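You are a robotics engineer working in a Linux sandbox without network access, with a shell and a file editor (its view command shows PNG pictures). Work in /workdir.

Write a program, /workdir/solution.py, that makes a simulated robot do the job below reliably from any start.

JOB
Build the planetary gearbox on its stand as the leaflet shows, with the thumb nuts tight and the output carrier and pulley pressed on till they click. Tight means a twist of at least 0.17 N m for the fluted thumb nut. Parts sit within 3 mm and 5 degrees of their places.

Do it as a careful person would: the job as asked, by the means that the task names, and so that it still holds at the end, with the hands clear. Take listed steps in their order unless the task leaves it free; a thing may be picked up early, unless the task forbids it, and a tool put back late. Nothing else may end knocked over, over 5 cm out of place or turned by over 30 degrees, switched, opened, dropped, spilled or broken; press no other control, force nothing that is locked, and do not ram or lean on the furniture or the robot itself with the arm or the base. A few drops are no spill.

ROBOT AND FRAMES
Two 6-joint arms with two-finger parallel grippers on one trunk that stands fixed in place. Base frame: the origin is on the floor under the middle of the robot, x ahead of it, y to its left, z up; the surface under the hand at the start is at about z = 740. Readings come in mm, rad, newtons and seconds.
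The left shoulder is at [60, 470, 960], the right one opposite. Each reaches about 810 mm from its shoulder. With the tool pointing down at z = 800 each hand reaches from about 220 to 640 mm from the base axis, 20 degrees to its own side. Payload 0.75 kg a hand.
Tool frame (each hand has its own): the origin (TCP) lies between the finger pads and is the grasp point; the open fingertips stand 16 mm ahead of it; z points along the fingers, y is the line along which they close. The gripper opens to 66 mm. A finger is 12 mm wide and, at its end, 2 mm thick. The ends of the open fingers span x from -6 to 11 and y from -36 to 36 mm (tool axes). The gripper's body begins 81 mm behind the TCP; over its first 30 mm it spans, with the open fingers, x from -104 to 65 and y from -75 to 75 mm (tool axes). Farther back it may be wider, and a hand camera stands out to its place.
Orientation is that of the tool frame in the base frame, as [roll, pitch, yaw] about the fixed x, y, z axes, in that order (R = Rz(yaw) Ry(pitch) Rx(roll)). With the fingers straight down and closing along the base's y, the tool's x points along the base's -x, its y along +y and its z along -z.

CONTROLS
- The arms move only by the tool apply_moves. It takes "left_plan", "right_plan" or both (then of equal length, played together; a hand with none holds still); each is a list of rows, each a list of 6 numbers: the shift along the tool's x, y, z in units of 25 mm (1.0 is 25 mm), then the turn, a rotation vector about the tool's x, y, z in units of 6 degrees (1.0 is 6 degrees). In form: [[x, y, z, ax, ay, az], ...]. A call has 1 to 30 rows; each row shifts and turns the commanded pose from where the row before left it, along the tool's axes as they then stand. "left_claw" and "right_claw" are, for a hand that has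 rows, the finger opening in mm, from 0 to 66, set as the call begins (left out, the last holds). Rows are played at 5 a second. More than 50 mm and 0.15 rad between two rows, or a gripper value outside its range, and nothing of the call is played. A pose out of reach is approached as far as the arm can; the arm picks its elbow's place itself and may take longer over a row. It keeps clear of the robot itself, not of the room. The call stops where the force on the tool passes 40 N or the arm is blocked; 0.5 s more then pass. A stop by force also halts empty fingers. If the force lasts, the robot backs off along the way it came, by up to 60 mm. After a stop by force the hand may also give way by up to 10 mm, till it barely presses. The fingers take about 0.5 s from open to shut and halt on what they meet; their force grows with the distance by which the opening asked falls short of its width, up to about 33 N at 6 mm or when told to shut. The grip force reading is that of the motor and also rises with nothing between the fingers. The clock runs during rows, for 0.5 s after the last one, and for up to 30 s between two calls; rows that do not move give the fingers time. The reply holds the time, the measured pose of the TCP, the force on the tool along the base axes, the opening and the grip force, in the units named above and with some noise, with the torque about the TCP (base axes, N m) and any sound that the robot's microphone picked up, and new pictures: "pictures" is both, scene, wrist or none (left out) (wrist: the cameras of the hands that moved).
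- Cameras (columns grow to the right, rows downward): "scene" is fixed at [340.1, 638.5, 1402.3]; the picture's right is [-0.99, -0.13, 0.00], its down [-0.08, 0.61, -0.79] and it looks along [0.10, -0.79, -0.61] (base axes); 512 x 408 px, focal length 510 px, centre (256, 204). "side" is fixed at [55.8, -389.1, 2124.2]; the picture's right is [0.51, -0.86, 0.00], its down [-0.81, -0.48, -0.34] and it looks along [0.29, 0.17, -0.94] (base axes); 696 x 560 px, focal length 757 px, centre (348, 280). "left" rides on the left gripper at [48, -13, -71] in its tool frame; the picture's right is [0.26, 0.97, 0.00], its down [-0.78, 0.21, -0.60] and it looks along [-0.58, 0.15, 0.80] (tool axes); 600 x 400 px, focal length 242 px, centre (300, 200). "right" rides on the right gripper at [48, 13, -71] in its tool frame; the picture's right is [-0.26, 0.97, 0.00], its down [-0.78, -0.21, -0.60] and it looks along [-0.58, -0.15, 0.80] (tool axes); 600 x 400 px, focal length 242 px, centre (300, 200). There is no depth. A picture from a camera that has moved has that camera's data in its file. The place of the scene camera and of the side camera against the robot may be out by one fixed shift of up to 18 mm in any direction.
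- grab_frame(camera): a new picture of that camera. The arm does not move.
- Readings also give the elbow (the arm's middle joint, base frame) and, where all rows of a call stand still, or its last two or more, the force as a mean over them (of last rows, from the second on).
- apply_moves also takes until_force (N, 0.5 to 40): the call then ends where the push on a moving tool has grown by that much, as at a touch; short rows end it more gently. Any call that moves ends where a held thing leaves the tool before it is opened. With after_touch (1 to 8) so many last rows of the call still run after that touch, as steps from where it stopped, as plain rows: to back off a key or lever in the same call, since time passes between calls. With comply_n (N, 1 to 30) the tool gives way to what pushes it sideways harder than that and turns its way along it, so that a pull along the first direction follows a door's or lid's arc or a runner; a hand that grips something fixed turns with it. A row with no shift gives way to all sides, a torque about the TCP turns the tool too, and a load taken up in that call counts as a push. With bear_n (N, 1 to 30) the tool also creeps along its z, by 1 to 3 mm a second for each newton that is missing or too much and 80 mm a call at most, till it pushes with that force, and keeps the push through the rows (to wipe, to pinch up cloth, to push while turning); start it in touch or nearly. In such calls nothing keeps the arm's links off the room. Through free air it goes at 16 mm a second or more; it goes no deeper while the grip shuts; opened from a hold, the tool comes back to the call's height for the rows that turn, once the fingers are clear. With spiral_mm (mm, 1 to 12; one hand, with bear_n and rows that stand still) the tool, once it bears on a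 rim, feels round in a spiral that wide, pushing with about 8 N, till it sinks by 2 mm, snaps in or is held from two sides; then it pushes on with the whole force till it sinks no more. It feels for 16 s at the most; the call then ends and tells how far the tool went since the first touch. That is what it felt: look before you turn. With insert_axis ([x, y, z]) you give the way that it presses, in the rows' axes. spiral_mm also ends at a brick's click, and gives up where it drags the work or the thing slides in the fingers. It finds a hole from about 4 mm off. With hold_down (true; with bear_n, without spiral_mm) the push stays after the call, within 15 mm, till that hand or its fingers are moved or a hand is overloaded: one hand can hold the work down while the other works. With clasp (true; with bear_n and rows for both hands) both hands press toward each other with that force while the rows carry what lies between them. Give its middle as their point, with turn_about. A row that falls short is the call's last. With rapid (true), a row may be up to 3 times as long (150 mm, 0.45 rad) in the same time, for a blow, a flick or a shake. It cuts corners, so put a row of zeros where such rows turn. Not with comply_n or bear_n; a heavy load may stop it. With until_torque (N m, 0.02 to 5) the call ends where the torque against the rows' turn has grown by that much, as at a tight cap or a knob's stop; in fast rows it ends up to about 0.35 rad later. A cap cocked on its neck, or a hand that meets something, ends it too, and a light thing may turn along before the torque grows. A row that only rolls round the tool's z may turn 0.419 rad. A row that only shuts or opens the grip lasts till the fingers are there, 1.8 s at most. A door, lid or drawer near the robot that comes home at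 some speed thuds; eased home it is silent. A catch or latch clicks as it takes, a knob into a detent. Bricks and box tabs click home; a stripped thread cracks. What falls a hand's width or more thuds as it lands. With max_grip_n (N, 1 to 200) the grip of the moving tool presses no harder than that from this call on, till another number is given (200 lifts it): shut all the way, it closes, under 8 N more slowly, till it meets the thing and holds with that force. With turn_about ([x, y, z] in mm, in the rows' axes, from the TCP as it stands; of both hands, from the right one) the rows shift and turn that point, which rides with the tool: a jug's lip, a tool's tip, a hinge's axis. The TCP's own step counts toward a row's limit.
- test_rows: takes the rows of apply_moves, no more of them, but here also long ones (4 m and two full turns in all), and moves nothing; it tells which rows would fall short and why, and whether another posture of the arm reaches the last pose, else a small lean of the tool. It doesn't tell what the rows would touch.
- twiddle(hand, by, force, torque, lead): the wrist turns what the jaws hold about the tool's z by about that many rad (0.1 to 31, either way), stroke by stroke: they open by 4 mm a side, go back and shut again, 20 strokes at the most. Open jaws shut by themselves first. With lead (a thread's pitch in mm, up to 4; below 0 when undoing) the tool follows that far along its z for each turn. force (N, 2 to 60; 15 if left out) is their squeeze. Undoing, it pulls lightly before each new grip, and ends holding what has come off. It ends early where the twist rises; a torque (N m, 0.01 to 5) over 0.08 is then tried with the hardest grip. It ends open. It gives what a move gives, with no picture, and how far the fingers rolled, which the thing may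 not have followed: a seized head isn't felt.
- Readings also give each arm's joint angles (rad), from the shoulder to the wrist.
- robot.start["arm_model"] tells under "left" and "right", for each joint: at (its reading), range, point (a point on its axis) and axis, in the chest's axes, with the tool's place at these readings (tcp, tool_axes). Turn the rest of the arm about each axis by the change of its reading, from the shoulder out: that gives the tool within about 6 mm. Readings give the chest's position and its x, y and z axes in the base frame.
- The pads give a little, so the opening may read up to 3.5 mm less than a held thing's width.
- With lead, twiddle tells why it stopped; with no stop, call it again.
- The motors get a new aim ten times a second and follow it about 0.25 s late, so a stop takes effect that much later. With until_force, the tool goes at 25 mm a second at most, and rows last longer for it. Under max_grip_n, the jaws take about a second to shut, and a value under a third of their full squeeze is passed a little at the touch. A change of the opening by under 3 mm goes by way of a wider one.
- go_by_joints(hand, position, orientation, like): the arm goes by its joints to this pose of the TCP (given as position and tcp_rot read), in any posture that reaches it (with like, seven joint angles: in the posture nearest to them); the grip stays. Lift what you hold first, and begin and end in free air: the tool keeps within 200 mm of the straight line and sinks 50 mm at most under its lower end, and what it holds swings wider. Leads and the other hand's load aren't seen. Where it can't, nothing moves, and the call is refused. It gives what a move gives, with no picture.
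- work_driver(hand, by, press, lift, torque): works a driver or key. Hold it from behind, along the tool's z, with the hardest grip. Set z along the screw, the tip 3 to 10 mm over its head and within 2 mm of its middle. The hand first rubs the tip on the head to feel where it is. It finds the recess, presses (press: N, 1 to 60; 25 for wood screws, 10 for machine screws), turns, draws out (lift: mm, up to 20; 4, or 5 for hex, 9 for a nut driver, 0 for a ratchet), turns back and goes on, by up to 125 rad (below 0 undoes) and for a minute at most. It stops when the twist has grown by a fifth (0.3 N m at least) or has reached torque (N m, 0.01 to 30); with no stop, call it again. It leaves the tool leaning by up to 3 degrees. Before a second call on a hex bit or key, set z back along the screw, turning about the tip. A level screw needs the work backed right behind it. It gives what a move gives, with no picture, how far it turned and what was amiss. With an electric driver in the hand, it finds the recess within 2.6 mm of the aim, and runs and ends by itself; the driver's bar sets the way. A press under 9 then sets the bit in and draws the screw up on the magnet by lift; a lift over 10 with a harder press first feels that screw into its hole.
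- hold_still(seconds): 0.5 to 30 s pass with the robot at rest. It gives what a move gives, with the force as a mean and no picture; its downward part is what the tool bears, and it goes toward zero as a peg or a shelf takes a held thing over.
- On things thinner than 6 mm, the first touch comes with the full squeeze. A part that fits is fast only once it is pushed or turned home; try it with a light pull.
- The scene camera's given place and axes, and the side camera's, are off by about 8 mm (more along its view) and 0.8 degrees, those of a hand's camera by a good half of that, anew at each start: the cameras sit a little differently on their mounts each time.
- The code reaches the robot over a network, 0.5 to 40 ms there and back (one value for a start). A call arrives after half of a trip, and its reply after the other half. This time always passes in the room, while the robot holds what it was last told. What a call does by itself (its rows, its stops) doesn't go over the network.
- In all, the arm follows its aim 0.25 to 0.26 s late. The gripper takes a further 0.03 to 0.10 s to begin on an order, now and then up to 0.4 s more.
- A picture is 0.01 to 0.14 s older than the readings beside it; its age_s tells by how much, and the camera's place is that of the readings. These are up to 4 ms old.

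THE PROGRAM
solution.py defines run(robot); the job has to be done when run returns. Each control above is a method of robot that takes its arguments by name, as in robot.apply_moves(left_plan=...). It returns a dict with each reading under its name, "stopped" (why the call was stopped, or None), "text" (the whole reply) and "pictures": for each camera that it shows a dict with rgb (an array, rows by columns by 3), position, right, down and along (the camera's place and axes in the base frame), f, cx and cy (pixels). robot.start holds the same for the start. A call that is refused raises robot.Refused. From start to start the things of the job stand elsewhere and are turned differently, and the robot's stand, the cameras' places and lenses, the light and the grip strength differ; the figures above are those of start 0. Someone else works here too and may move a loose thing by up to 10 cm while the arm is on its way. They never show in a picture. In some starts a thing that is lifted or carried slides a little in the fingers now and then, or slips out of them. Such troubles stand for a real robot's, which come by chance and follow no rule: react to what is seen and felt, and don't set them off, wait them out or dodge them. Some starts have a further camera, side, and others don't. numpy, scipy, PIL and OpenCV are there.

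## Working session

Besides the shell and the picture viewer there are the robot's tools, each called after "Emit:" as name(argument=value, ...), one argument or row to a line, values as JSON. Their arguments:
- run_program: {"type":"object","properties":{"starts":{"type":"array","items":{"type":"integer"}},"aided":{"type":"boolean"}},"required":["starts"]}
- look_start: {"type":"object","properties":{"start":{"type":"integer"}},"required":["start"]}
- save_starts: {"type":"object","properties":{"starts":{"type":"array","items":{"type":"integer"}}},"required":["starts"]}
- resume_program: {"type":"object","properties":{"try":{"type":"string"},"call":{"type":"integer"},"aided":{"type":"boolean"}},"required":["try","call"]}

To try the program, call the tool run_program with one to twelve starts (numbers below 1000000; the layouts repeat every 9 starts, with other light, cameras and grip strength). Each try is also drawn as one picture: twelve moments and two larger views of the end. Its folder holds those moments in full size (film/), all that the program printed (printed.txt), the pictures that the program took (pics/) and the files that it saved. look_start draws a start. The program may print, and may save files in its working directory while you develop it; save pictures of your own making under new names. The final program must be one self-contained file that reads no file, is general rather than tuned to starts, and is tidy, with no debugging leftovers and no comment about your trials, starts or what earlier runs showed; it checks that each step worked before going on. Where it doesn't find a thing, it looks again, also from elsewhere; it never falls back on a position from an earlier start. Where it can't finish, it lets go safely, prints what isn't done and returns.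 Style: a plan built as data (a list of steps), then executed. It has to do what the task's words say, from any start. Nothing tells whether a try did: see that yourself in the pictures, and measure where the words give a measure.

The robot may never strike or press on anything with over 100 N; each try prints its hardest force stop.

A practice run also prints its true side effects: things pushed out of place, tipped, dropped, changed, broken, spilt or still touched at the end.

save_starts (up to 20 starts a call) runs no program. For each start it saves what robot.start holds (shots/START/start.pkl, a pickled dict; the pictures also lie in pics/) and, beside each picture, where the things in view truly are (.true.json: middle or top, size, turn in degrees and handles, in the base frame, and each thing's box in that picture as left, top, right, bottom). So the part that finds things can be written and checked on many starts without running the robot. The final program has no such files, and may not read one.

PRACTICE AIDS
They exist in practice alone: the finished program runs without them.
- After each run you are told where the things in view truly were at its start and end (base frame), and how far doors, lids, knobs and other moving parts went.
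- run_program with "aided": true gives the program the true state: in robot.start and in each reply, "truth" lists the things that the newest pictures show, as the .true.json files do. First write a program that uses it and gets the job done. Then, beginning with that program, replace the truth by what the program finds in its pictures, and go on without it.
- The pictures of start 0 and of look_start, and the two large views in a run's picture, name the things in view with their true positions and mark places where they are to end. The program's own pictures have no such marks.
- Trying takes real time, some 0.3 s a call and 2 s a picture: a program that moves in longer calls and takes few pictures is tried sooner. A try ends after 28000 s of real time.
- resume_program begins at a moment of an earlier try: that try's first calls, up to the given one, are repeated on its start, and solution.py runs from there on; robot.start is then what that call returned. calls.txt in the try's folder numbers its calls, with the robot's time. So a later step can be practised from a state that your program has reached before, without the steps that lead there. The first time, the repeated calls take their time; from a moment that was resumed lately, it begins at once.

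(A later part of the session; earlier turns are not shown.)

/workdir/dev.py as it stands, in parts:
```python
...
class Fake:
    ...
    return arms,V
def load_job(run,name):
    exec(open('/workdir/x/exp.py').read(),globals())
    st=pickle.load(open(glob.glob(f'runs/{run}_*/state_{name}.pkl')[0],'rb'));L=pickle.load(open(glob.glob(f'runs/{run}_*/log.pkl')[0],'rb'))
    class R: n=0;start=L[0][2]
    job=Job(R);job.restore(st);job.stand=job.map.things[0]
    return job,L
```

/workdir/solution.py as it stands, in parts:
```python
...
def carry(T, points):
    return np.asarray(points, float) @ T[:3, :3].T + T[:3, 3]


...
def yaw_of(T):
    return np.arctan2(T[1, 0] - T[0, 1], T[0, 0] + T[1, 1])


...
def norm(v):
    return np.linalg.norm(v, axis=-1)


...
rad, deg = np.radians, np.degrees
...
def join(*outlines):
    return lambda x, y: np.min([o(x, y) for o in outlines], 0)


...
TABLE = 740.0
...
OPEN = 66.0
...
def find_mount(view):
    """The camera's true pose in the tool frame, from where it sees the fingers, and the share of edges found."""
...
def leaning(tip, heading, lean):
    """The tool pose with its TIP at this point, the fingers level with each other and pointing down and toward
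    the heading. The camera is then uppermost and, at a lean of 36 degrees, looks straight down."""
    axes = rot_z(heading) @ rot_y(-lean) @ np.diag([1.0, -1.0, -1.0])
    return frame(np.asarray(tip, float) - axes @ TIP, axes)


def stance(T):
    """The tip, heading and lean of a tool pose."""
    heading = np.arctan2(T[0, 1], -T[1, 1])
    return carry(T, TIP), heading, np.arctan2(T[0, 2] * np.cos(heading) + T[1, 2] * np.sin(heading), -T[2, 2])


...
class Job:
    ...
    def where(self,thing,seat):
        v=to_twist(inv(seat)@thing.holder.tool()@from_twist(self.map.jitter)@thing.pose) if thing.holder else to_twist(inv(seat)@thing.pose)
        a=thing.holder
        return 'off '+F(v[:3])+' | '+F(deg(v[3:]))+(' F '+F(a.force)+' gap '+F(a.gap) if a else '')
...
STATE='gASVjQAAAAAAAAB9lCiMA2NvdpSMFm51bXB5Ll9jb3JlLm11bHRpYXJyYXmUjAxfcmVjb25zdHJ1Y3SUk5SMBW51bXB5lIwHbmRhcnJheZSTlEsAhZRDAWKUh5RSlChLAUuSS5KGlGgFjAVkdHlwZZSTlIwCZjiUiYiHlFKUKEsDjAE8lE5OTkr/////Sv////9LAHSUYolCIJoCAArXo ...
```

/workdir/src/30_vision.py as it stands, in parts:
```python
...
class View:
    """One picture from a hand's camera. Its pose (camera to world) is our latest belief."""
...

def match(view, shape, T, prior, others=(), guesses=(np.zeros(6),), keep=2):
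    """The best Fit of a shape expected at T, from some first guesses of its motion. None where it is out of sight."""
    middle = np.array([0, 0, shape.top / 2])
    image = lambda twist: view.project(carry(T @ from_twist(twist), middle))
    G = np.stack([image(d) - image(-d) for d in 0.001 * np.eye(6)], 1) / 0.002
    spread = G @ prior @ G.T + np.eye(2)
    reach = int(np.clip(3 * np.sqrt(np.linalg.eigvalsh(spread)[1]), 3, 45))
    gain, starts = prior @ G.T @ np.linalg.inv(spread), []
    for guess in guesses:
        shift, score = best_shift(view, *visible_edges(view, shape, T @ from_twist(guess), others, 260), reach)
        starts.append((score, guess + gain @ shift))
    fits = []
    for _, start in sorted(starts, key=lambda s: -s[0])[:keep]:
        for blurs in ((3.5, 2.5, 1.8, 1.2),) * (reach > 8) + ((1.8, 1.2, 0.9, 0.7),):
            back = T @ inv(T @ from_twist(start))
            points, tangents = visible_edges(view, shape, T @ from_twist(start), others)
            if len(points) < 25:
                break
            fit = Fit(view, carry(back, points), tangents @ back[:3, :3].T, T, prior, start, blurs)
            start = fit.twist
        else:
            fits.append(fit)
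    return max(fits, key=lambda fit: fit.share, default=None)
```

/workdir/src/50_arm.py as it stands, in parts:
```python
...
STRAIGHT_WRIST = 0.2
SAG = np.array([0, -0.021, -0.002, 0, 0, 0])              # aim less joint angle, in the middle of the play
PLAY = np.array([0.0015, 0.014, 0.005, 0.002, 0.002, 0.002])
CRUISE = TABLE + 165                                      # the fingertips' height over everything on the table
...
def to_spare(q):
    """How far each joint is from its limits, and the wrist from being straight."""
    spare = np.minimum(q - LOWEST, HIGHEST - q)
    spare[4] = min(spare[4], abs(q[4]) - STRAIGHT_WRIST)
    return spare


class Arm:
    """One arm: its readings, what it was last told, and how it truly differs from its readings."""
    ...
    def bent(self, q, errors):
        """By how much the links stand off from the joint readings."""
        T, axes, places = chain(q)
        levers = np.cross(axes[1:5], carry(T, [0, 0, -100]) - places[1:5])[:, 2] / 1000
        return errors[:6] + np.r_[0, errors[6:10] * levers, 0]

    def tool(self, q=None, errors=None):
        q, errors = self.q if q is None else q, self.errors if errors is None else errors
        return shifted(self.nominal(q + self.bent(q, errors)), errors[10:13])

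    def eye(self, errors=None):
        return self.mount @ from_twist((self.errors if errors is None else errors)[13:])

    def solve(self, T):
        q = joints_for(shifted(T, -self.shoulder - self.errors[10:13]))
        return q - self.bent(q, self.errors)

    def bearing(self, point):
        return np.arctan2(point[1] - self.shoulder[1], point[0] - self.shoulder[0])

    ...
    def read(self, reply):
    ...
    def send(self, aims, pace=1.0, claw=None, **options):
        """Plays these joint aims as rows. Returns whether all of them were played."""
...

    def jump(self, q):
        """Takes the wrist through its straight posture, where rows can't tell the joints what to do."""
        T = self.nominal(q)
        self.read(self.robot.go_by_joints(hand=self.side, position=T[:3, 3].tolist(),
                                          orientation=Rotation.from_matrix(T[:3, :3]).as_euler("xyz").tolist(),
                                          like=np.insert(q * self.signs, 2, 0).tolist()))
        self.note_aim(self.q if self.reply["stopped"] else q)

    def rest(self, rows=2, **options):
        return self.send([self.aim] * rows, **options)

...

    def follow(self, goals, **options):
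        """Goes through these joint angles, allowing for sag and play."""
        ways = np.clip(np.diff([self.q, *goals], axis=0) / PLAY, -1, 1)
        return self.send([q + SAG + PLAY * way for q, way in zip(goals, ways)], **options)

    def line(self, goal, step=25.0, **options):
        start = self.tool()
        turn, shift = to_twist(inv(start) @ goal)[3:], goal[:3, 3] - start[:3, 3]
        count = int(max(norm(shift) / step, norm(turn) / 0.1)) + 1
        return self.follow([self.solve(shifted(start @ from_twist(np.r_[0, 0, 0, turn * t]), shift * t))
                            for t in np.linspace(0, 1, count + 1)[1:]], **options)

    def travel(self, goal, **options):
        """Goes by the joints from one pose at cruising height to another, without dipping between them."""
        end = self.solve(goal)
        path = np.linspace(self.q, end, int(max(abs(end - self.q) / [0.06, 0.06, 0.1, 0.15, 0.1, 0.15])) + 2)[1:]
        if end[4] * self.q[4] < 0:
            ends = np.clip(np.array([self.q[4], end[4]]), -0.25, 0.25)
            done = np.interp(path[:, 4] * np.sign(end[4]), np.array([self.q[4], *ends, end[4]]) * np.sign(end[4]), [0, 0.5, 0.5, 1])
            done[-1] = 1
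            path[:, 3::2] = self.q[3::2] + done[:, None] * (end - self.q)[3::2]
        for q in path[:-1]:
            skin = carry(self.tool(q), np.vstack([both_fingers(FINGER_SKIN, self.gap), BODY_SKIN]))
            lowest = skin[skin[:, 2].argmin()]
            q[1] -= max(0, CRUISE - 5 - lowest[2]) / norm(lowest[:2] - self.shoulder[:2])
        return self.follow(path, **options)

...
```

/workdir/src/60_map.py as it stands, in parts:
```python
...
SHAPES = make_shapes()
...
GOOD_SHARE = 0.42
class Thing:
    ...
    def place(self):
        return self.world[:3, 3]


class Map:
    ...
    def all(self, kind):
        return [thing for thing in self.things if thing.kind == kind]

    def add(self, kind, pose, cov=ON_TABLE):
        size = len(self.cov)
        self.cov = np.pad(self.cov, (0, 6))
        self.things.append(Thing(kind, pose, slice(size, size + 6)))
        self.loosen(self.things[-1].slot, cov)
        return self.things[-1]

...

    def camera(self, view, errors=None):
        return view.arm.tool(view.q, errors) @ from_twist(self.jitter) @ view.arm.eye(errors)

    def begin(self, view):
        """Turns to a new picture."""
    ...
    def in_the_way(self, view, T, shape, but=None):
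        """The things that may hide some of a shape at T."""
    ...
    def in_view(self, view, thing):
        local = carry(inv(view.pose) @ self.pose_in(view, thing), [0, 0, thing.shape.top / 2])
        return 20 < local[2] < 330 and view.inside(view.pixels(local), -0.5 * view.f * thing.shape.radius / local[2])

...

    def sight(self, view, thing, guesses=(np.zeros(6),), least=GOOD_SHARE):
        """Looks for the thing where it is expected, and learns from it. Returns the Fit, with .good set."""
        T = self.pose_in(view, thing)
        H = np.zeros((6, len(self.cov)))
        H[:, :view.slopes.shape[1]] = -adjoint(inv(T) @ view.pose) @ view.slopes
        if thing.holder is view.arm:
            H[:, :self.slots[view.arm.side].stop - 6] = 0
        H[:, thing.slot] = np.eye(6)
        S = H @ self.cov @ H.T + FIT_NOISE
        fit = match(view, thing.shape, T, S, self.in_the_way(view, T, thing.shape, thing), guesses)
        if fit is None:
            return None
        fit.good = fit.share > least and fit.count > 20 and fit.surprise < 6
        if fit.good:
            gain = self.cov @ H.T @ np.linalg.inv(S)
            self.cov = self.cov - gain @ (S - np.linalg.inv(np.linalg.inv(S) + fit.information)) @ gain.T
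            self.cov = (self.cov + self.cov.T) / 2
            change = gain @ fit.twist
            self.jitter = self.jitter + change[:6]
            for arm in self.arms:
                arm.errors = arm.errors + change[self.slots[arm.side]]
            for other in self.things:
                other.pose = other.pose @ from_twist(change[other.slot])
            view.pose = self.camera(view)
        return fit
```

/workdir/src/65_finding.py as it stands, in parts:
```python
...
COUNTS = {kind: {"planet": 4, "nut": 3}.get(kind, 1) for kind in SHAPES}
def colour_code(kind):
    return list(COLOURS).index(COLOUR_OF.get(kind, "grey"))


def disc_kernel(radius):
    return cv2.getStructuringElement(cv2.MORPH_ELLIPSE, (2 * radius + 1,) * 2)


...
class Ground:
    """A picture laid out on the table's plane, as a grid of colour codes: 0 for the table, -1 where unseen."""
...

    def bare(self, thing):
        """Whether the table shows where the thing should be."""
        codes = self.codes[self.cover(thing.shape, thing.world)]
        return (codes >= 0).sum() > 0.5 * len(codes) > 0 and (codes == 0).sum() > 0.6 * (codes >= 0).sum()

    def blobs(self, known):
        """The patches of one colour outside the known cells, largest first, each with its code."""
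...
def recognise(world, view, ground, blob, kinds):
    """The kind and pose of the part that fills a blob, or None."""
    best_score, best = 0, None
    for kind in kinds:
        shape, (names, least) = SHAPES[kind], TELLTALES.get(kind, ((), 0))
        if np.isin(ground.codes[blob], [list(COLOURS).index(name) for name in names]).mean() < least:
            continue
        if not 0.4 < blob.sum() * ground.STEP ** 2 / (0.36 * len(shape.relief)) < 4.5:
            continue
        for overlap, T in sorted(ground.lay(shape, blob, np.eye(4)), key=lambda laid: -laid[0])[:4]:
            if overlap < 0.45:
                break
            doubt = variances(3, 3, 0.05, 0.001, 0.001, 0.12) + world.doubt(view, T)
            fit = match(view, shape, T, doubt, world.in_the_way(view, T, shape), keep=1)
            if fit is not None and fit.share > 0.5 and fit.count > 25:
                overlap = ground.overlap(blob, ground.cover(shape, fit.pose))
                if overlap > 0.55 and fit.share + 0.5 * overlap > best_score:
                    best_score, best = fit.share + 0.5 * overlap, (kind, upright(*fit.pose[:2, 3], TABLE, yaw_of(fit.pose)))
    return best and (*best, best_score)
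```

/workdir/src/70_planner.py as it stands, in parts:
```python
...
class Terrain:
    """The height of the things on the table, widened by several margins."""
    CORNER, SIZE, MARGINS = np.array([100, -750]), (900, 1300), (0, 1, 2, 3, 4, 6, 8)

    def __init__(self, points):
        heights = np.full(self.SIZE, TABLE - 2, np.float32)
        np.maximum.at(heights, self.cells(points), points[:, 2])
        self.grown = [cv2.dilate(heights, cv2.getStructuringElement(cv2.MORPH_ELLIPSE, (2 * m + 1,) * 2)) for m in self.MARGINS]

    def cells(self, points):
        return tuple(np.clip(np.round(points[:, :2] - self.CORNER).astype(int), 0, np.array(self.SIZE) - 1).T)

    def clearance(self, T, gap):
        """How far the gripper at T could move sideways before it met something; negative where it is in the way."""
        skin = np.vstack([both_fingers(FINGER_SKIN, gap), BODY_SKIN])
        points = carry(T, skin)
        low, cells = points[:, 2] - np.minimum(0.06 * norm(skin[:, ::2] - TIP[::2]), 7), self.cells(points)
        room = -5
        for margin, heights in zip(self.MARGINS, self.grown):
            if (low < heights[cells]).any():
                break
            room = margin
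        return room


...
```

```bash
cd /workdir; python3 - <<'E'
s=open('src/50_arm.py').read()
a=s.index('    def follow(');b=s.index('    def line(')
s=s[:a]+'''    def follow(self, goals, sag=None, **options):
        """Goes through these joint angles, allowing for play, and for the sag that there is now unless one is given."""
        sag = self.aim - self.q - PLAY * self.play if sag is None else sag
        aims, play = [], self.play
        for q, step in zip(goals, np.diff([self.q, *goals], axis=0)):
            play = np.clip(play + step / 0.002, -1, 1)
            aims.append(q + sag + PLAY * play)
        return self.send(aims, **options)

'''+s[b:]
s=s.replace("return self.follow(path, **options)","return self.follow(path, SAG, **options)")
s=s.replace("SAG = np.array([0, -0.021, -0.002, 0, 0, 0]) ","SAG = np.array([0, -0.016, -0.002, 0, 0, 0]) ")
a=s.index('    def jump(');b=s.index('    def rest(')
s=s[:a]+s[b:]
open('src/50_arm.py','w').write(s)

s=open('src/70_planner.py').read()
s=s.replace('''    def __init__(self, points):
        heights = np.full(self.SIZE, TABLE - 2, np.float32)
''','''    def __init__(self, points, clutter):
        """Clutter (1, where 0 is bare table) is taken to rise from its edge as steeply as a leaning card."""
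        depth = cv2.distanceTransform((clutter != 0).astype(np.uint8), cv2.DIST_L2, 3)
        heights = np.where(clutter == 1, TABLE + np.minimum(18 + 1.6 * depth, 250), TABLE - 2).astype(np.float32)
''').replace("cv2.getStructuringElement(cv2.MORPH_ELLIPSE, (2 * m + 1,) * 2)","disc_kernel(m)")
open('src/70_planner.py','w').write(s)

s=open('src/60_map.py').read()
s=s.replace('''    def sight(self, view, thing, guesses=(np.zeros(6),), least=GOOD_SHARE):
        """Looks for the thing where it is expected, and learns from it. Returns the Fit, with .good set."""
''','''    def sight(self, view, thing, just_found=False):
        """Looks for the thing where it is expected, and learns from it. Returns the Fit, with .good set."""
''').replace('''        fit = match(view, thing.shape, T, S, self.in_the_way(view, T, thing.shape, thing), guesses)
''','''        turns = int(min(2 * np.sqrt(S[5, 5]), thing.shape.period / 2) / 0.13) * (not just_found)
        guesses = [np.r_[np.zeros(5), 0.13 * k] for k in range(-turns, turns + 1)]
        fit = match(view, thing.shape, T, S, self.in_the_way(view, T, thing.shape, thing), guesses, 4 if just_found else 45)
''').replace("fit.share > least","fit.share > GOOD_SHARE")
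s=s.replace('''    def camera(self''','''    def shake(self, thing, cov):
        self.cov[thing.slot, thing.slot] += cov

    def camera(self''')
open('src/60_map.py','w').write(s)
s=open('src/30_vision.py').read()
s=s.replace("guesses=(np.zeros(6),), keep=2):","guesses=(np.zeros(6),), farthest=45):")
s=s.replace("    reach = int(np.clip(3 * np.sqrt(np.linalg.eigvalsh(spread)[1]), 3, 45))\n","    reach = int(max(3 * np.sqrt(np.linalg.eigvalsh(spread)[1]), 3))\n")
s=s.replace("others, 260), reach)","others, 260), min(reach, farthest))").replace("[:keep]:","[:2]:")
open('src/30_vision.py','w').write(s)
s=open('src/65_finding.py').read()
s=s.replace(", keep=1)",", farthest=8)")
s=s.replace('''    def bare(self, thing):
        """Whether the table shows where the thing should be."""
        codes = self.codes[self.cover(thing.shape, thing.world)]
        return (codes >= 0).sum() > 0.5 * len(codes) > 0 and (codes == 0).sum() > 0.6 * (codes >= 0).sum()
''','''    def gone(self, thing, covered):
        """Whether a thing that wasn't made out is really away: its place is bare, or in plain sight."""
        cover = self.cover(thing.shape, thing.world)
        codes = self.codes[cover & ~covered]
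        seen, steep = (codes >= 0).sum(), norm(thing.place[:2] - self.eye[:2]) < 0.6 * (self.eye[2] - TABLE)
        return seen > 0.9 * cover.sum() and steep or seen > 0.4 * cover.sum() and (codes == 0).sum() > 0.7 * seen

    def chart(self, clutter, known):
        """Enters what this picture shows of bare table (0) and of unknown things (1) in the terrain's grid."""
        marks = cv2.morphologyEx(((self.codes > 0) & ~known).astype(np.uint8), cv2.MORPH_OPEN, disc_kernel(3)) + np.uint8(1)
        marks[(self.codes < 0) | known] = 0
        offset = self.corner - Terrain.CORNER
        marks = cv2.warpAffine(marks, np.array([[self.STEP, 0, offset[1]], [0, self.STEP, offset[0]]]), clutter.shape[::-1],
                               flags=cv2.INTER_NEAREST)
        clutter[marks > 0] = marks[marks > 0] - 1
''')
s=s.replace("    return best and (*best, best_score)","    return best")
open('src/65_finding.py','w').write(s)
s=open('src/70_planner.py').read()
s=s.replace("np.array([100, -750]), (900, 1300)","np.array([230, -750]), (770, 1300)")
s=s.replace('''        np.maximum.at(heights''','''        heights[0] = TABLE - 2
        np.maximum.at(heights''')
open('src/70_planner.py','w').write(s)
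E
cat > src/80_scout.py <<'E'


# ---------------------------------------------------------------- looking about

VIEWPOINTS = [(x, y) for y in (-40, -180, -320, -460, 70, 210) for x in (290, 420, 550)]
PARKING = {"left": (330, 340), "right": (300, -420)}


class Unfinished(Exception):
    """The job can't go on."""


class Scout:
    """Keeps the map of the table up to date with the hands' cameras."""

    def __init__(self, robot):
        self.arms = [Arm(robot, side) for side in ("left", "right")]
        self.map, self.clutter = Map(self.arms), np.full(Terrain.SIZE, -1, np.int8)
        self.last_seen = {}

    @property
    def stand(self):
        return self.map.all("stand")[0]

    def missing(self):
        return [kind for kind, count in COUNTS.items() if len(self.map.all(kind)) < count]

    def terrain(self, but=None):
        return Terrain(np.vstack([carry(t.world, t.shape.relief) for t in self.map.things if t is not but]), self.clutter)

    def look(self, arm, scan=False):
        """Takes a picture and learns from it. Returns the things that were made out in it.
        A scan also forgets what has gone, and takes in what is new."""
        arm.rest(pictures="wrist")
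        view = View(arm)
        if arm.mount is None:
            arm.mount, _ = find_mount(view)
        self.map.begin(view)
        things = sorted(self.map.things, key=lambda t: (not t.built_in, t.holder is None, -t.shape.radius))
        fits = {t: self.map.sight(view, t) for t in things if self.map.in_view(view, t)}
        seen = {t for t, fit in fits.items() if fit is not None and fit.good}
        say("look", arm.side, *(f"{t.kind[:3]}{'*' * bool(t.holder)}:{f.share:.2f}/{f.surprise:.1f}" for t, f in fits.items() if f), "jit", F(self.map.jitter[:3]))  # dev
        if scan:
            self.scan(view, seen, [t for t in fits if t not in seen and not t.built_in and t.holder is None])
        return seen

    def scan(self, view, seen, doubtful):
        ground = Ground(view)

        def covered(things):
            cells = np.zeros(ground.codes.shape, bool)
            for t in things:
                cells |= ground.cover(t.shape, t.world)
            return cv2.dilate(cells.astype(np.uint8), disc_kernel(2)) > 0

        for thing in doubtful:
            if ground.gone(thing, covered(t for t in self.map.things if t is not thing and (t in seen or t.holder))):
                self.forget(thing)
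        for codes, blob in ground.blobs(covered(self.map.things)):
            kinds = [kind for kind in SHAPES if colour_code(kind) in codes]
            found = recognise(self.map, view, ground, blob, kinds) if set(kinds) & set(self.missing()) else None
            if found and found[0] in self.missing():
                kind, pose = found
                for twin in self.map.all(kind):
                    if twin not in seen and not twin.built_in and twin.holder is None and norm(twin.place - pose[:3, 3]) < 28:
                        self.forget(twin)
                thing = self.map.add(kind, pose, NEW_FOUND)
                fit = self.map.sight(view, thing, just_found=True)
                say("found", kind, F(thing.place), F(deg(yaw_of(thing.pose))), fit and round(fit.share, 2))  # dev
                if fit is not None and fit.good:
                    seen.add(thing)
                else:
                    self.map.things.remove(thing)
        ground.chart(self.clutter, cv2.dilate(covered(self.map.things).astype(np.uint8), disc_kernel(3)) > 0)

    def forget(self, thing):
        say("forget", thing.kind, F(thing.place))  # dev
        self.map.things.remove(thing)
        self.last_seen[thing.kind] = thing.place[:2]

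    def over(self, arm, spot, side=0):
        """A good pose for the hand at cruising height over a spot, or None. Side 0 faces ahead, side 1 faces away."""
        tip = np.r_[spot, CRUISE]
        headings = sorted(arm.bearing(tip) + rad(np.array([-42, -27, 27, 42])), key=abs, reverse=bool(side))
        poses = [leaning(tip, heading, rad(42)) for heading in headings]
        return next((T for T in poses if to_spare(arm.solve(T)).min() > 0.08), None)

    def go(self, arm, goal, **options):
        """Takes a hand to a pose at cruising height, with the other hand out of its way."""
        other = self.arms[arm is self.arms[0]]
        if norm(stance(other.tool())[0][:2] - PARKING[other.side]) > 40:
            other.travel(self.over(other, PARKING[other.side]))
        ok = arm.travel(goal, **options)
        if not ok: say("TRAVEL", arm.reply["text"][:200])  # dev
        return ok

    def search(self, done, spots):
        """Looks from above these spots in turn, and then from their other side, till done."""
        for side in (0, 1):
            for spot in spots:
                arm = self.arms[int(spot[1] < 30)]
                pose = self.over(arm, spot, side)
                if done():
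                    return True
                if pose is not None:
                    self.go(arm, pose, claw=OPEN)
                    self.look(arm, scan=True)
        return done()

    def survey(self):
        """Finds the stand and the parts. Both hands see the stand, which also tells how each arm is bent."""
        for spots in ([(420, -40), (500, -130)], [(420, 70), (500, 110)]):
            self.search(iter([False] * 3 + [True]).__next__, spots)
        self.search(lambda: not self.missing(), [(550, 210)] + VIEWPOINTS[::-1][3:6] + VIEWPOINTS[:12] + VIEWPOINTS[15:17])
        if "stand" in self.missing():
            raise Unfinished("the stand was not found")

    def find(self, kind):
        """The loose part of this kind that lies nearest to the stand."""
        loose = lambda: [t for t in self.map.all(kind) if not t.built_in]
        last = self.last_seen.get(kind, self.stand.place[:2])
        if not self.search(loose, sorted(VIEWPOINTS, key=lambda spot: norm(np.add(spot, (70, 0)) - last))):
            raise Unfinished(f"the {kind} was not found")
        return min(loose(), key=lambda t: norm(t.place - self.stand.place))
E
sed -i 's/^ON_TABLE = .*/NEW_FOUND = variances(60, 60, 0.05, 0.001, 0.001, 0.5)/; s/def add(self, kind, pose, cov=ON_TABLE)/def add(self, kind, pose, cov)/' src/60_map.py
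cat > x/dev_head.py <<'E'
import pickle, base64
NAMES={"bare stepper motor":'motor',"ring gear housing":'ring',"pinned planet carrier":'carrier',"sun gear":'sun',"planet gear":'planet',"output carrier":'output',"bearing bridge":'bridge',"fluted thumb nut":'nut',"sealed bearing":'bearing',"spacer collar":'collar',"belt pulley":'pulley'}
def F(v,n=1): return ' '.join(f'{x:.{n}f}' for x in np.ravel(v))
NOTES=[];REC=[]
def say(*a): NOTES.append(f'[{REC[0].n if REC else 0}] '+' '.join(str(x) for x in a))
class Rec:
    def __init__(s,r): s.r=r;s.start=r.start;s.n=0;s.log=[];s.Refused=r.Refused;REC[:]=[s]
    def __getattr__(s,k):
        f=getattr(s.r,k)
        def g(**kw):
            o=f(**kw);s.n+=1;s.log.append((k,kw,{a:({c:{x:y for x,y in p.items() if x!='rgb'} for c,p in b.items()} if a=='pictures' else b) for a,b in o.items()}));return o
        return g
def get_state(job):
    m=job.map
    return dict(cov=m.cov,arms=[{k:v for k,v in a.__dict__.items() if k not in('robot','reply')} for a in job.arms],
        things=[(t.kind,t.pose,t.slot,t.holder and t.holder.side,{k:v for k,v in t.__dict__.items() if k not in('kind','shape','slot','pose','holder')}) for t in m.things],
        n=REC[0].n,clutter=cv2.imencode('.png',(job.clutter+1).astype('u1'))[1].tobytes(),last=job.last_seen,jitter=m.jitter,step=getattr(job,'step',0))
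def set_state(job,st):
    for a,d in zip(job.arms,st['arms']): a.__dict__.update(d)
    for k,T,slot,h,d in st['things']:
        t=Thing(k,T,slot);t.__dict__.update(d);t.holder=h and job.arms[h=='right'];job.map.things.append(t)
    job.map.cov=st['cov'];job.map.jitter=st['jitter'];job.last_seen=st['last'];job.step=st['step']
    job.clutter=cv2.imdecode(np.frombuffer(st['clutter'],'u1'),0).astype('i1')-1
    if REC: REC[0].n=st['n']
def mark(job,name):
    st=get_state(job);st['cov']=st['cov'].astype('f8');pickle.dump(st,open(f'state_{name}.pkl','wb'));say('MARK',name)
def truth(arm,thing):
    for t in sorted(arm.reply.get('truth',[]),key=lambda t:norm(np.array(t['centre'])-thing.place)):
        if NAMES.get(t['name'])==thing.kind: return f"truth {t['centre']} yaw {t['yaw']} tilt {t.get('tilt')}"
    return ''
def dev_run(robot,make,main):
    robot=Rec(robot);job=make(robot)
    try:
        if STATE: set_state(job,pickle.loads(base64.b64decode(STATE)))
        main(job)
    except Exception:
        import traceback;say(traceback.format_exc()[-900:]);print('CRASH')
    finally:
        open('notes.txt','w').write('\n'.join(NOTES)+'\n')
        pickle.dump(robot.log,open('log.pkl','wb'))
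E
cat > x/s1.py <<'E'
def main(job):
    job.survey();mark(job,'survey');say('missing',job.missing())
def run(robot): dev_run(robot,Scout,main)
E
cat > build.py <<'E'
import sys,glob,base64,pickle,re
src=''.join(open(f).read() for f in sorted(glob.glob('/workdir/src/*.py')))
if sys.argv[1:]==['final']:
    open('/workdir/solution.py','w').write(''.join(l for l in src.splitlines(True) if not l.rstrip().endswith('# dev')));sys.exit()
state=None;src+='\n\n'+open('/workdir/x/dev_head.py').read()
for f in sys.argv[1:]:
    if f.endswith('.pkl'): state=base64.b64encode(open(f,'rb').read()).decode();print('resume at call',pickle.load(open(f,'rb'))['n'])
    else: src+='\n\n'+open(f).read()
open('/workdir/solution.py','w').write(src+f'\nSTATE={state!r}\n')
E
sed -i "s#^_src=.*#_src=''.join(open(f).read() for f in sorted(glob.glob('/workdir/src/*.py'))+['/workdir/x/dev_head.py'])#" dev.py
python3 - <<'E'
s=open('/workdir/dev.py').read();s=s[:s.index('def load_job')]
s+='''def load_job(run,name,make=None):
    d=sorted(glob.glob(f'runs/{run}*'))[-1];st=pickle.load(open(f'{d}/state_{name}.pkl','rb'));L=pickle.load(open(f'{d}/log.pkl','rb'))
    job=(make or globals().get('Builder',Scout))(Fake(L[0][2]));set_state(job,st)
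    return job,L
'''
open('/workdir/dev.py','w').write(s)
E
./py build.py x/s1.py
```

```text
(no output)
```

Emit:
run_program(
  starts=[1,9],
  aided=true,
)

```text
start 1: the program ran to its end; ended at 117 s after 43 calls; force stops 0; side effects: none; picture: runs/019_start1/film.png
truly, at the start (base frame, mm): sun gear middle [466.0, -68.0, 749.0], turned -94.0 degrees; bare stepper motor middle [391.0, 6.0, 771.0], turned -89.0 degrees; ring gear housing middle [695.0, 153.0, 751.0], turned -89.0 degrees; pinned planet carrier middle [466.0, 134.0, 755.0], turned -54.0 degrees; bearing bridge middle [657.0, -192.0, 758.0], turned -79.0 degrees; sealed bearing middle [733.0, -299.0, 744.0], turned -114.0 degrees; spacer collar middle [619.0, -384.0, 744.0], turned -124.0 degrees; planet gear middle [470.0, -131.0, 749.0], turned 84.0 degrees; planet gear middle [384.0, -215.0, 749.0], turned 109.0 degrees; planet gear middle [558.0, -133.0, 749.0], turned 38.0 degrees; planet gear middle [527.0, -227.0, 749.0], turned 108.0 degrees; output carrier middle [633.0, -305.0, 765.0], turned -61.0 degrees; belt pulley middle [494.0, -365.0, 748.0], turned -61.0 degrees; fluted thumb nut middle [747.0, -395.0, 748.0], turned -66.0 degrees; fluted thumb nut middle [628.0, -449.0, 748.0], turned -123.0 degrees; fluted thumb nut middle [443.0, -391.0, 748.0], turned -114.0 degrees
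truly, at the end (base frame, mm): sun gear middle [466.0, -68.0, 749.0], turned -94.0 degrees; bare stepper motor middle [391.0, 6.0, 771.0], turned -89.0 degrees; ring gear housing middle [695.0, 153.0, 751.0], turned -89.0 degrees; pinned planet carrier middle [466.0, 134.0, 755.0], turned -54.0 degrees; bearing bridge middle [657.0, -192.0, 758.0], turned -79.0 degrees; sealed bearing middle [733.0, -299.0, 744.0], turned -114.0 degrees; spacer collar middle [619.0, -384.0, 744.0], turned -124.0 degrees; planet gear middle [470.0, -131.0, 749.0], turned 84.0 degrees; planet gear middle [384.0, -215.0, 749.0], turned 109.0 degrees; planet gear middle [558.0, -133.0, 749.0], turned 38.0 degrees; planet gear middle [527.0, -227.0, 749.0], turned 108.0 degrees; output carrier middle [633.0, -305.0, 765.0], turned -61.0 degrees; belt pulley middle [494.0, -365.0, 748.0], turned -61.0 degrees; fluted thumb nut middle [747.0, -395.0, 748.0], turned -66.0 degrees; fluted thumb nut middle [628.0, -449.0, 748.0], turned -123.0 degrees; fluted thumb nut middle [443.0, -391.0, 748.0], turned -114.0 degrees

start 9: the program ran to its end; ended at 116 s after 43 calls; force stops 0; side effects: none; picture: runs/019_start9/film.png
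truly, at the start (base frame, mm): sun gear middle [351.0, -125.0, 749.0], turned -113.0 degrees; bare stepper motor middle [408.0, -50.0, 771.0], turned -55.0 degrees; ring gear housing middle [639.0, 43.0, 751.0], turned -88.0 degrees; pinned planet carrier middle [616.0, 197.0, 755.0], turned -69.0 degrees; bearing bridge middle [654.0, -227.0, 758.0], turned -88.0 degrees; sealed bearing middle [575.0, -262.0, 744.0], turned -115.0 degrees; spacer collar middle [474.0, -424.0, 744.0], turned -96.0 degrees; planet gear middle [453.0, -200.0, 749.0], turned 68.0 degrees; planet gear middle [440.0, -275.0, 749.0], turned 150.0 degrees; planet gear middle [450.0, -138.0, 749.0], turned 18.0 degrees; planet gear middle [548.0, -204.0, 749.0], turned 87.0 degrees; output carrier middle [557.0, -354.0, 765.0], turned -91.0 degrees; belt pulley middle [342.0, -339.0, 748.0], turned -108.0 degrees; fluted thumb nut middle [633.0, -425.0, 748.0], turned -78.0 degrees; fluted thumb nut middle [706.0, -447.0, 748.0], turned -114.0 degrees; fluted thumb nut middle [435.0, -505.0, 748.0], turned -64.0 degrees
truly, at the end (base frame, mm): sun gear middle [351.0, -125.0, 749.0], turned -113.0 degrees; bare stepper motor middle [408.0, -50.0, 771.0], turned -55.0 degrees; ring gear housing middle [639.0, 43.0, 751.0], turned -88.0 degrees; pinned planet carrier middle [616.0, 197.0, 755.0], turned -69.0 degrees; bearing bridge middle [654.0, -227.0, 758.0], turned -88.0 degrees; sealed bearing middle [575.0, -262.0, 744.0], turned -115.0 degrees; spacer collar middle [474.0, -424.0, 744.0], turned -96.0 degrees; planet gear middle [453.0, -200.0, 749.0], turned 68.0 degrees; planet gear middle [440.0, -275.0, 749.0], turned 150.0 degrees; planet gear middle [450.0, -138.0,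 749.0], turned 18.0 degrees; planet gear middle [548.0, -204.0, 749.0], turned 87.0 degrees; output carrier middle [557.0, -354.0, 765.0], turned -91.0 degrees; belt pulley middle [342.0, -339.0, 748.0], turned -108.0 degrees; fluted thumb nut middle [633.0, -425.0, 748.0], turned -78.0 degrees; fluted thumb nut middle [706.0, -447.0, 748.0], turned -114.0 degrees; fluted thumb nut middle [435.0, -505.0, 748.0], turned -64.0 degrees
```

```bash
cd /workdir; for d in runs/019*; do cut -c1-190 $d/notes.txt; done; ls runs/019_start1 runs/019_start1/pics | head -30 | tr '\n' ' '
```

```text
[5] look right jit 0.0 0.0 0.0
[5] found stand 576.9 -34.5 740.0 0.7 0.75
[5] found pulley 462.8 121.0 740.0 14.3 0.59
[7] look right sta:0.76/0.9 jit -0.0 0.0 0.0
[7] found bridge 639.5 -184.1 740.0 12.4 0.69
[7] found motor 381.8 12.0 740.0 1.7 0.73
[7] found output 629.5 -295.6 740.0 29.7 0.73
[7] found planet 378.2 -209.0 740.0 20.1 0.72
[7] found sun 457.8 -60.1 740.0 -2.8 0.71
[7] found planet 551.1 -123.6 740.0 8.7 0.72
[7] found planet 463.5 -122.9 740.0 -5.1 0.7
[7] found collar 616.6 -375.0 740.0 -6.3 0.78
[9] look right sta:0.72/1.1 mot:0.73/1.1 pul:0.43/1.5 pla:0.73/2.1 sun:0.72/1.8 pla:0.71/2.0 jit -0.1 -0.1 0.2
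[9] found planet 512.4 -210.8 740.0 20.3 0.76
[12] look left sta:0.73/2.8 bri:0.70/3.7 out:0.73/1.8 mot:0.73/8.5 pul:0.33/2.1 sun:0.55/4.7 pla:0.74/3.8 pla:0.72/3.7 pla:0.70/1.1 jit -0.0 -0.0 -0.0
[12] forget motor 368.1 18.2 740.0
[12] forget pulley 446.9 127.6 740.0
[12] found motor 368.6 19.0 740.0 1.6 0.73
[12] found carrier 442.3 149.1 740.0 36.8 0.68
[14] look left sta:0.74/4.8 bri:0.69/2.9 out:0.73/0.7 car:0.66/7.2 mot:0.70/6.0 pla:0.66/1.9 jit -0.2 -0.3 0.2
[14] forget carrier 448.9 145.3 740.0
[14] forget motor 373.2 16.5 740.0
[14] found ring 670.2 162.6 740.0 1.0 0.69
[14] found motor 371.9 15.2 740.0 90.8 0.7
[14] found carrier 446.9 143.9 740.0 36.0 0.65
[16] look left sta:0.74/3.8 car:0.70/1.8 mot:0.63/3.1 pla:0.72/0.7 sun:0.69/2.9 pla:0.73/2.1 pla:0.70/0.8 jit -0.3 -0.1 0.3
[18] look left sta:0.74/3.3 bri:0.72/0.9 rin:0.70/2.0 car:0.63/2.4 mot:0.75/0.7 jit 0.2 -0.4 0.4
[20] look left sta:0.73/1.7 bri:0.69/1.1 rin:0.70/1.6 out:0.73/1.0 car:0.72/1.4 mot:0.67/1.4 sun:0.71/2.7 jit -0.2 -0.1 -0.2
[22] look left sta:0.72/2.7 bri:0.69/1.5 out:0.72/0.6 car:0.70/2.3 mot:0.69/2.3 sun:0.72/0.4 pla:0.73/2.0 pla:0.71/1.1 pla:0.71/1.0 jit -0.5 0.5 -0.2
[24] look left car:0.72/2.3 mot:0.68/3.1 pla:0.70/2.3 sun:0.73/0.9 pla:0.71/0.5 pla:0.67/1.1 jit -0.2 0.2 -0.7
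[27] look right car:0.76/4.6 mot:0.71/1.8 sun:0.74/3.0 pla:0.76/1.0 pla:0.77/1.9 jit 0.0 -0.4 0.1
[29] look right sta:0.76/1.4 bri:0.73/0.4 rin:0.69/1.8 car:0.72/2.4 mot:0.73/1.5 sun:0.71/0.3 pla:0.75/1.8 pla:0.76/1.0 pla:0.76/0.6 jit 0.3 0.1 -0.0
[31] look right sta:0.76/1.9 bri:0.72/1.1 rin:0.74/2.8 out:0.76/0.3 car:0.77/1.3 mot:0.75/1.9 sun:0.73/0.9 pla:0.73/1.3 pla:0.70/0.7 jit 0.3 0.3 0.1
[33] look right car:0.76/1.8 mot:0.76/1.6 pla:0.73/1.5 sun:0.75/1.0 pla:0.77/0.7 pla:0.77/0.6 jit -0.3 -0.1 -0.1
[33] found nut 427.4 -381.9 740.0 20.6 0.76
[35] look right sta:0.75/2.2 bri:0.72/1.0 rin:0.71/1.0 car:0.75/1.7 pla:0.69/0.8 sun:0.77/0.4 pla:0.77/0.6 pla:0.72/0.8 pla:0.74/1.2 jit -0.4 -0.1 -0.0
[35] found pulley 478.9 -356.7 740.0 -0.3 0.69
[37] look right sta:0.78/1.2 bri:0.72/0.8 rin:0.72/1.4 out:0.64/0.8 pla:0.74/0.3 sun:0.74/0.4 pla:0.70/0.8 pla:0.72/0.4 pla:0.69/0.6 col:0.78/4.0 jit -0.2 0.3 0.2
[37] found bearing 719.9 -289.8 740.0 -18.0 0.65
[39] look right sta:0.75/1.4 mot:0.75/1.1 pul:0.72/2.1 pla:0.74/1.2 sun:0.75/0.6 pla:0.74/0.8 pla:0.76/0.5 pla:0.76/0.9 nut:0.76/0.6 jit -0.3 0.0 -0.1
[41] look right sta:0.75/1.9 bri:0.74/0.9 out:0.76/0.6 pul:0.75/0.8 pla:0.73/0.6 pla:0.75/0.3 pla:0.76/0.5 nut:0.70/0.8 col:0.77/1.2 jit -0.4 0.2 0.1
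[43] look right sta:0.73/1.8 bri:0.70/1.7 out:0.74/0.5 pul:0.69/2.6 pla:0.77/0.7 pla:0.74/0.4 bea:0.69/0.9 nut:0.76/1.6 col:0.79/0.7 jit -0.5 0.3 0.5
[43] found nut 734.1 -386.5 740.0 23.2 0.73
[43] found nut 614.6 -440.8 740.0 12.0 0.76
[43] MARK survey
[43] missing []
[5] look right jit 0.0 0.0 0.0
[5] found stand 541.2 -98.3 740.0 -1.0 0.65
[5] found ring 661.5 10.4 740.0 -2.0 0.59
[7] look right sta:0.65/2.5 rin:0.60/4.0 jit -0.2 -0.0 0.2
[7] found motor 417.2 -54.9 740.0 33.4 0.59
[7] found output 560.0 -363.7 740.0 -2.2 0.63
[7] found sun 359.2 -129.2 740.0 5.9 0.6
[7] found planet 554.6 -213.5 740.0 -4.2 0.58
[7] found planet 458.9 -144.9 740.0 16.0 0.51
[9] look right sta:0.67/0.5 rin:0.59/1.5 mot:0.71/5.4 sun:0.56/1.8 pla:0.59/1.3 jit -0.0 -0.1 0.0
[9] found planet 460.4 -206.3 740.0 7.0 0.57
[12] look left sta:0.72/2.1 rin:0.68/5.7 mot:0.63/1.1 pla:0.69/1.7 pla:0.73/0.7 pla:0.73/0.7 jit 0.0 0.0 -0.0
[14] look left sta:0.73/1.1 rin:0.69/1.5 mot:0.70/1.8 pla:0.70/1.5 jit 0.1 0.1 0.0
[14] found carrier 613.6 205.2 740.0 21.6 0.7
[16] look left sta:0.74/1.9 rin:0.68/2.0 mot:0.71/2.6 sun:0.71/0.8 pla:0.72/1.5 jit 0.1 -0.0 -0.0
[18] look left sta:0.74/1.6 rin:0.70/2.3 car:0.64/0.7 pla:0.70/0.7 jit 0.3 -0.1 -0.2
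[20] look left sta:0.72/1.6 rin:0.72/1.3 out:0.76/1.1 car:0.71/0.9 mot:0.71/1.3 jit -0.1 0.4 0.0
[20] found collar 802.0 25.0 740.0 -7.9 0.53
[22] look left sta:0.73/2.4 rin:0.68/0.7 out:0.72/0.8 car:0.74/0.3 mot:0.64/1.0 pla:0.68/0.6 pla:0.71/0.3 pla:0.71/0.5 jit -0.3 -0.2 0.1
[24] look left sta:0.76/1.8 mot:0.73/2.4 sun:0.69/1.6 pla:0.75/0.8 pla:0.70/0.8 pla:0.70/0.7 jit -0.3 -0.1 -0.1
[27] look right mot:0.63/3.7 pla:0.62/3.2 pla:0.61/1.3 jit 0.1 -0.1 -0.1
[29] look right sta:0.67/1.4 rin:0.59/1.5 car:0.68/1.7 mot:0.68/3.0 sun:0.60/1.3 pla:0.64/1.1 jit 0.0 -0.1 0.5
[31] look right sta:0.66/2.1 rin:0.64/1.5 car:0.69/1.8 mot:0.58/1.7 sun:0.67/1.3 pla:0.67/0.3 col:0.19/3.4 jit 0.3 -0.2 0.1
[31] found bridge 643.3 -221.4 740.0 2.2 0.58
[33] look right sta:0.62/0.7 mot:0.63/2.5 sun:0.60/1.0 pla:0.56/1.6 pla:0.59/1.3 jit 0.1 0.1 -0.0
[33] found planet 441.8 -271.7 740.0 0.8 0.59
[35] look right sta:0.63/0.6 bri:0.59/1.5 rin:0.55/1.3 out:0.62/1.0 mot:0.50/1.9 sun:0.57/0.9 pla:0.55/0.6 pla:0.54/1.9 pla:0.50/1.2 jit -0.1 0.2 -0.1
[35] found bearing 576.6 -256.4 740.0 5.4 0.57
[37] look right sta:0.66/1.3 bri:0.56/2.9 rin:0.58/0.7 out:0.55/1.6 car:0.71/0.8 mot:0.67/1.8 sun:0.65/0.8 pla:0.50/2.6 pla:0.53/1.5 pla:0.49/0.6 pla:0.55/1.7 col:0.15/1.4 jit 0.2 0.4 -0.0
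[37] found nut 638.0 -420.3 740.0 10.7 0.62
[39] look right sta:0.59/1.3 mot:0.62/1.7 sun:0.57/0.5 pla:0.54/0.8 pla:0.57/0.9 pla:0.55/0.6 pla:0.55/1.1 jit -0.1 0.3 -0.4
[39] found nut 440.5 -503.4 740.0 26.4 0.66
[41] look right sta:0.62/1.4 bri:0.54/1.6 out:0.52/0.7 pla:0.55/0.6 pla:0.54/0.8 bea:0.58/1.7 nut:0.58/1.5 jit 0.1 0.5 -0.2
[41] found pulley 343.2 -336.9 740.0 14.4 0.61
[43] look right bri:0.54/0.9 rin:0.54/0.6 out:0.70/1.3 pul:0.53/0.7 pla:0.56/1.1 pla:0.62/1.6 pla:0.59/1.0 pla:0.56/0.9 bea:0.69/1.4 nut:0.62/1.7 jit 0.1 0.2 -0.1
[43] found nut 710.4 -442.3 740.0 25.8 0.6
[43] MARK survey
[43] missing []
runs/019_start1: calls.txt film film.png log.pkl notes.txt pics printed.txt solution.py state_survey.pkl  runs/019_start1/pics: 000_left.json 000_left.png 000_right.json 000_right.png 000_scene.json 000_scene.png 000_side.json 000_side.png 008_right.json 008_right.png 010_right.json 010_right.png 014_right.json 014_right.png 018_left.json 018_left.png 021_left.json 021_left.png 
```

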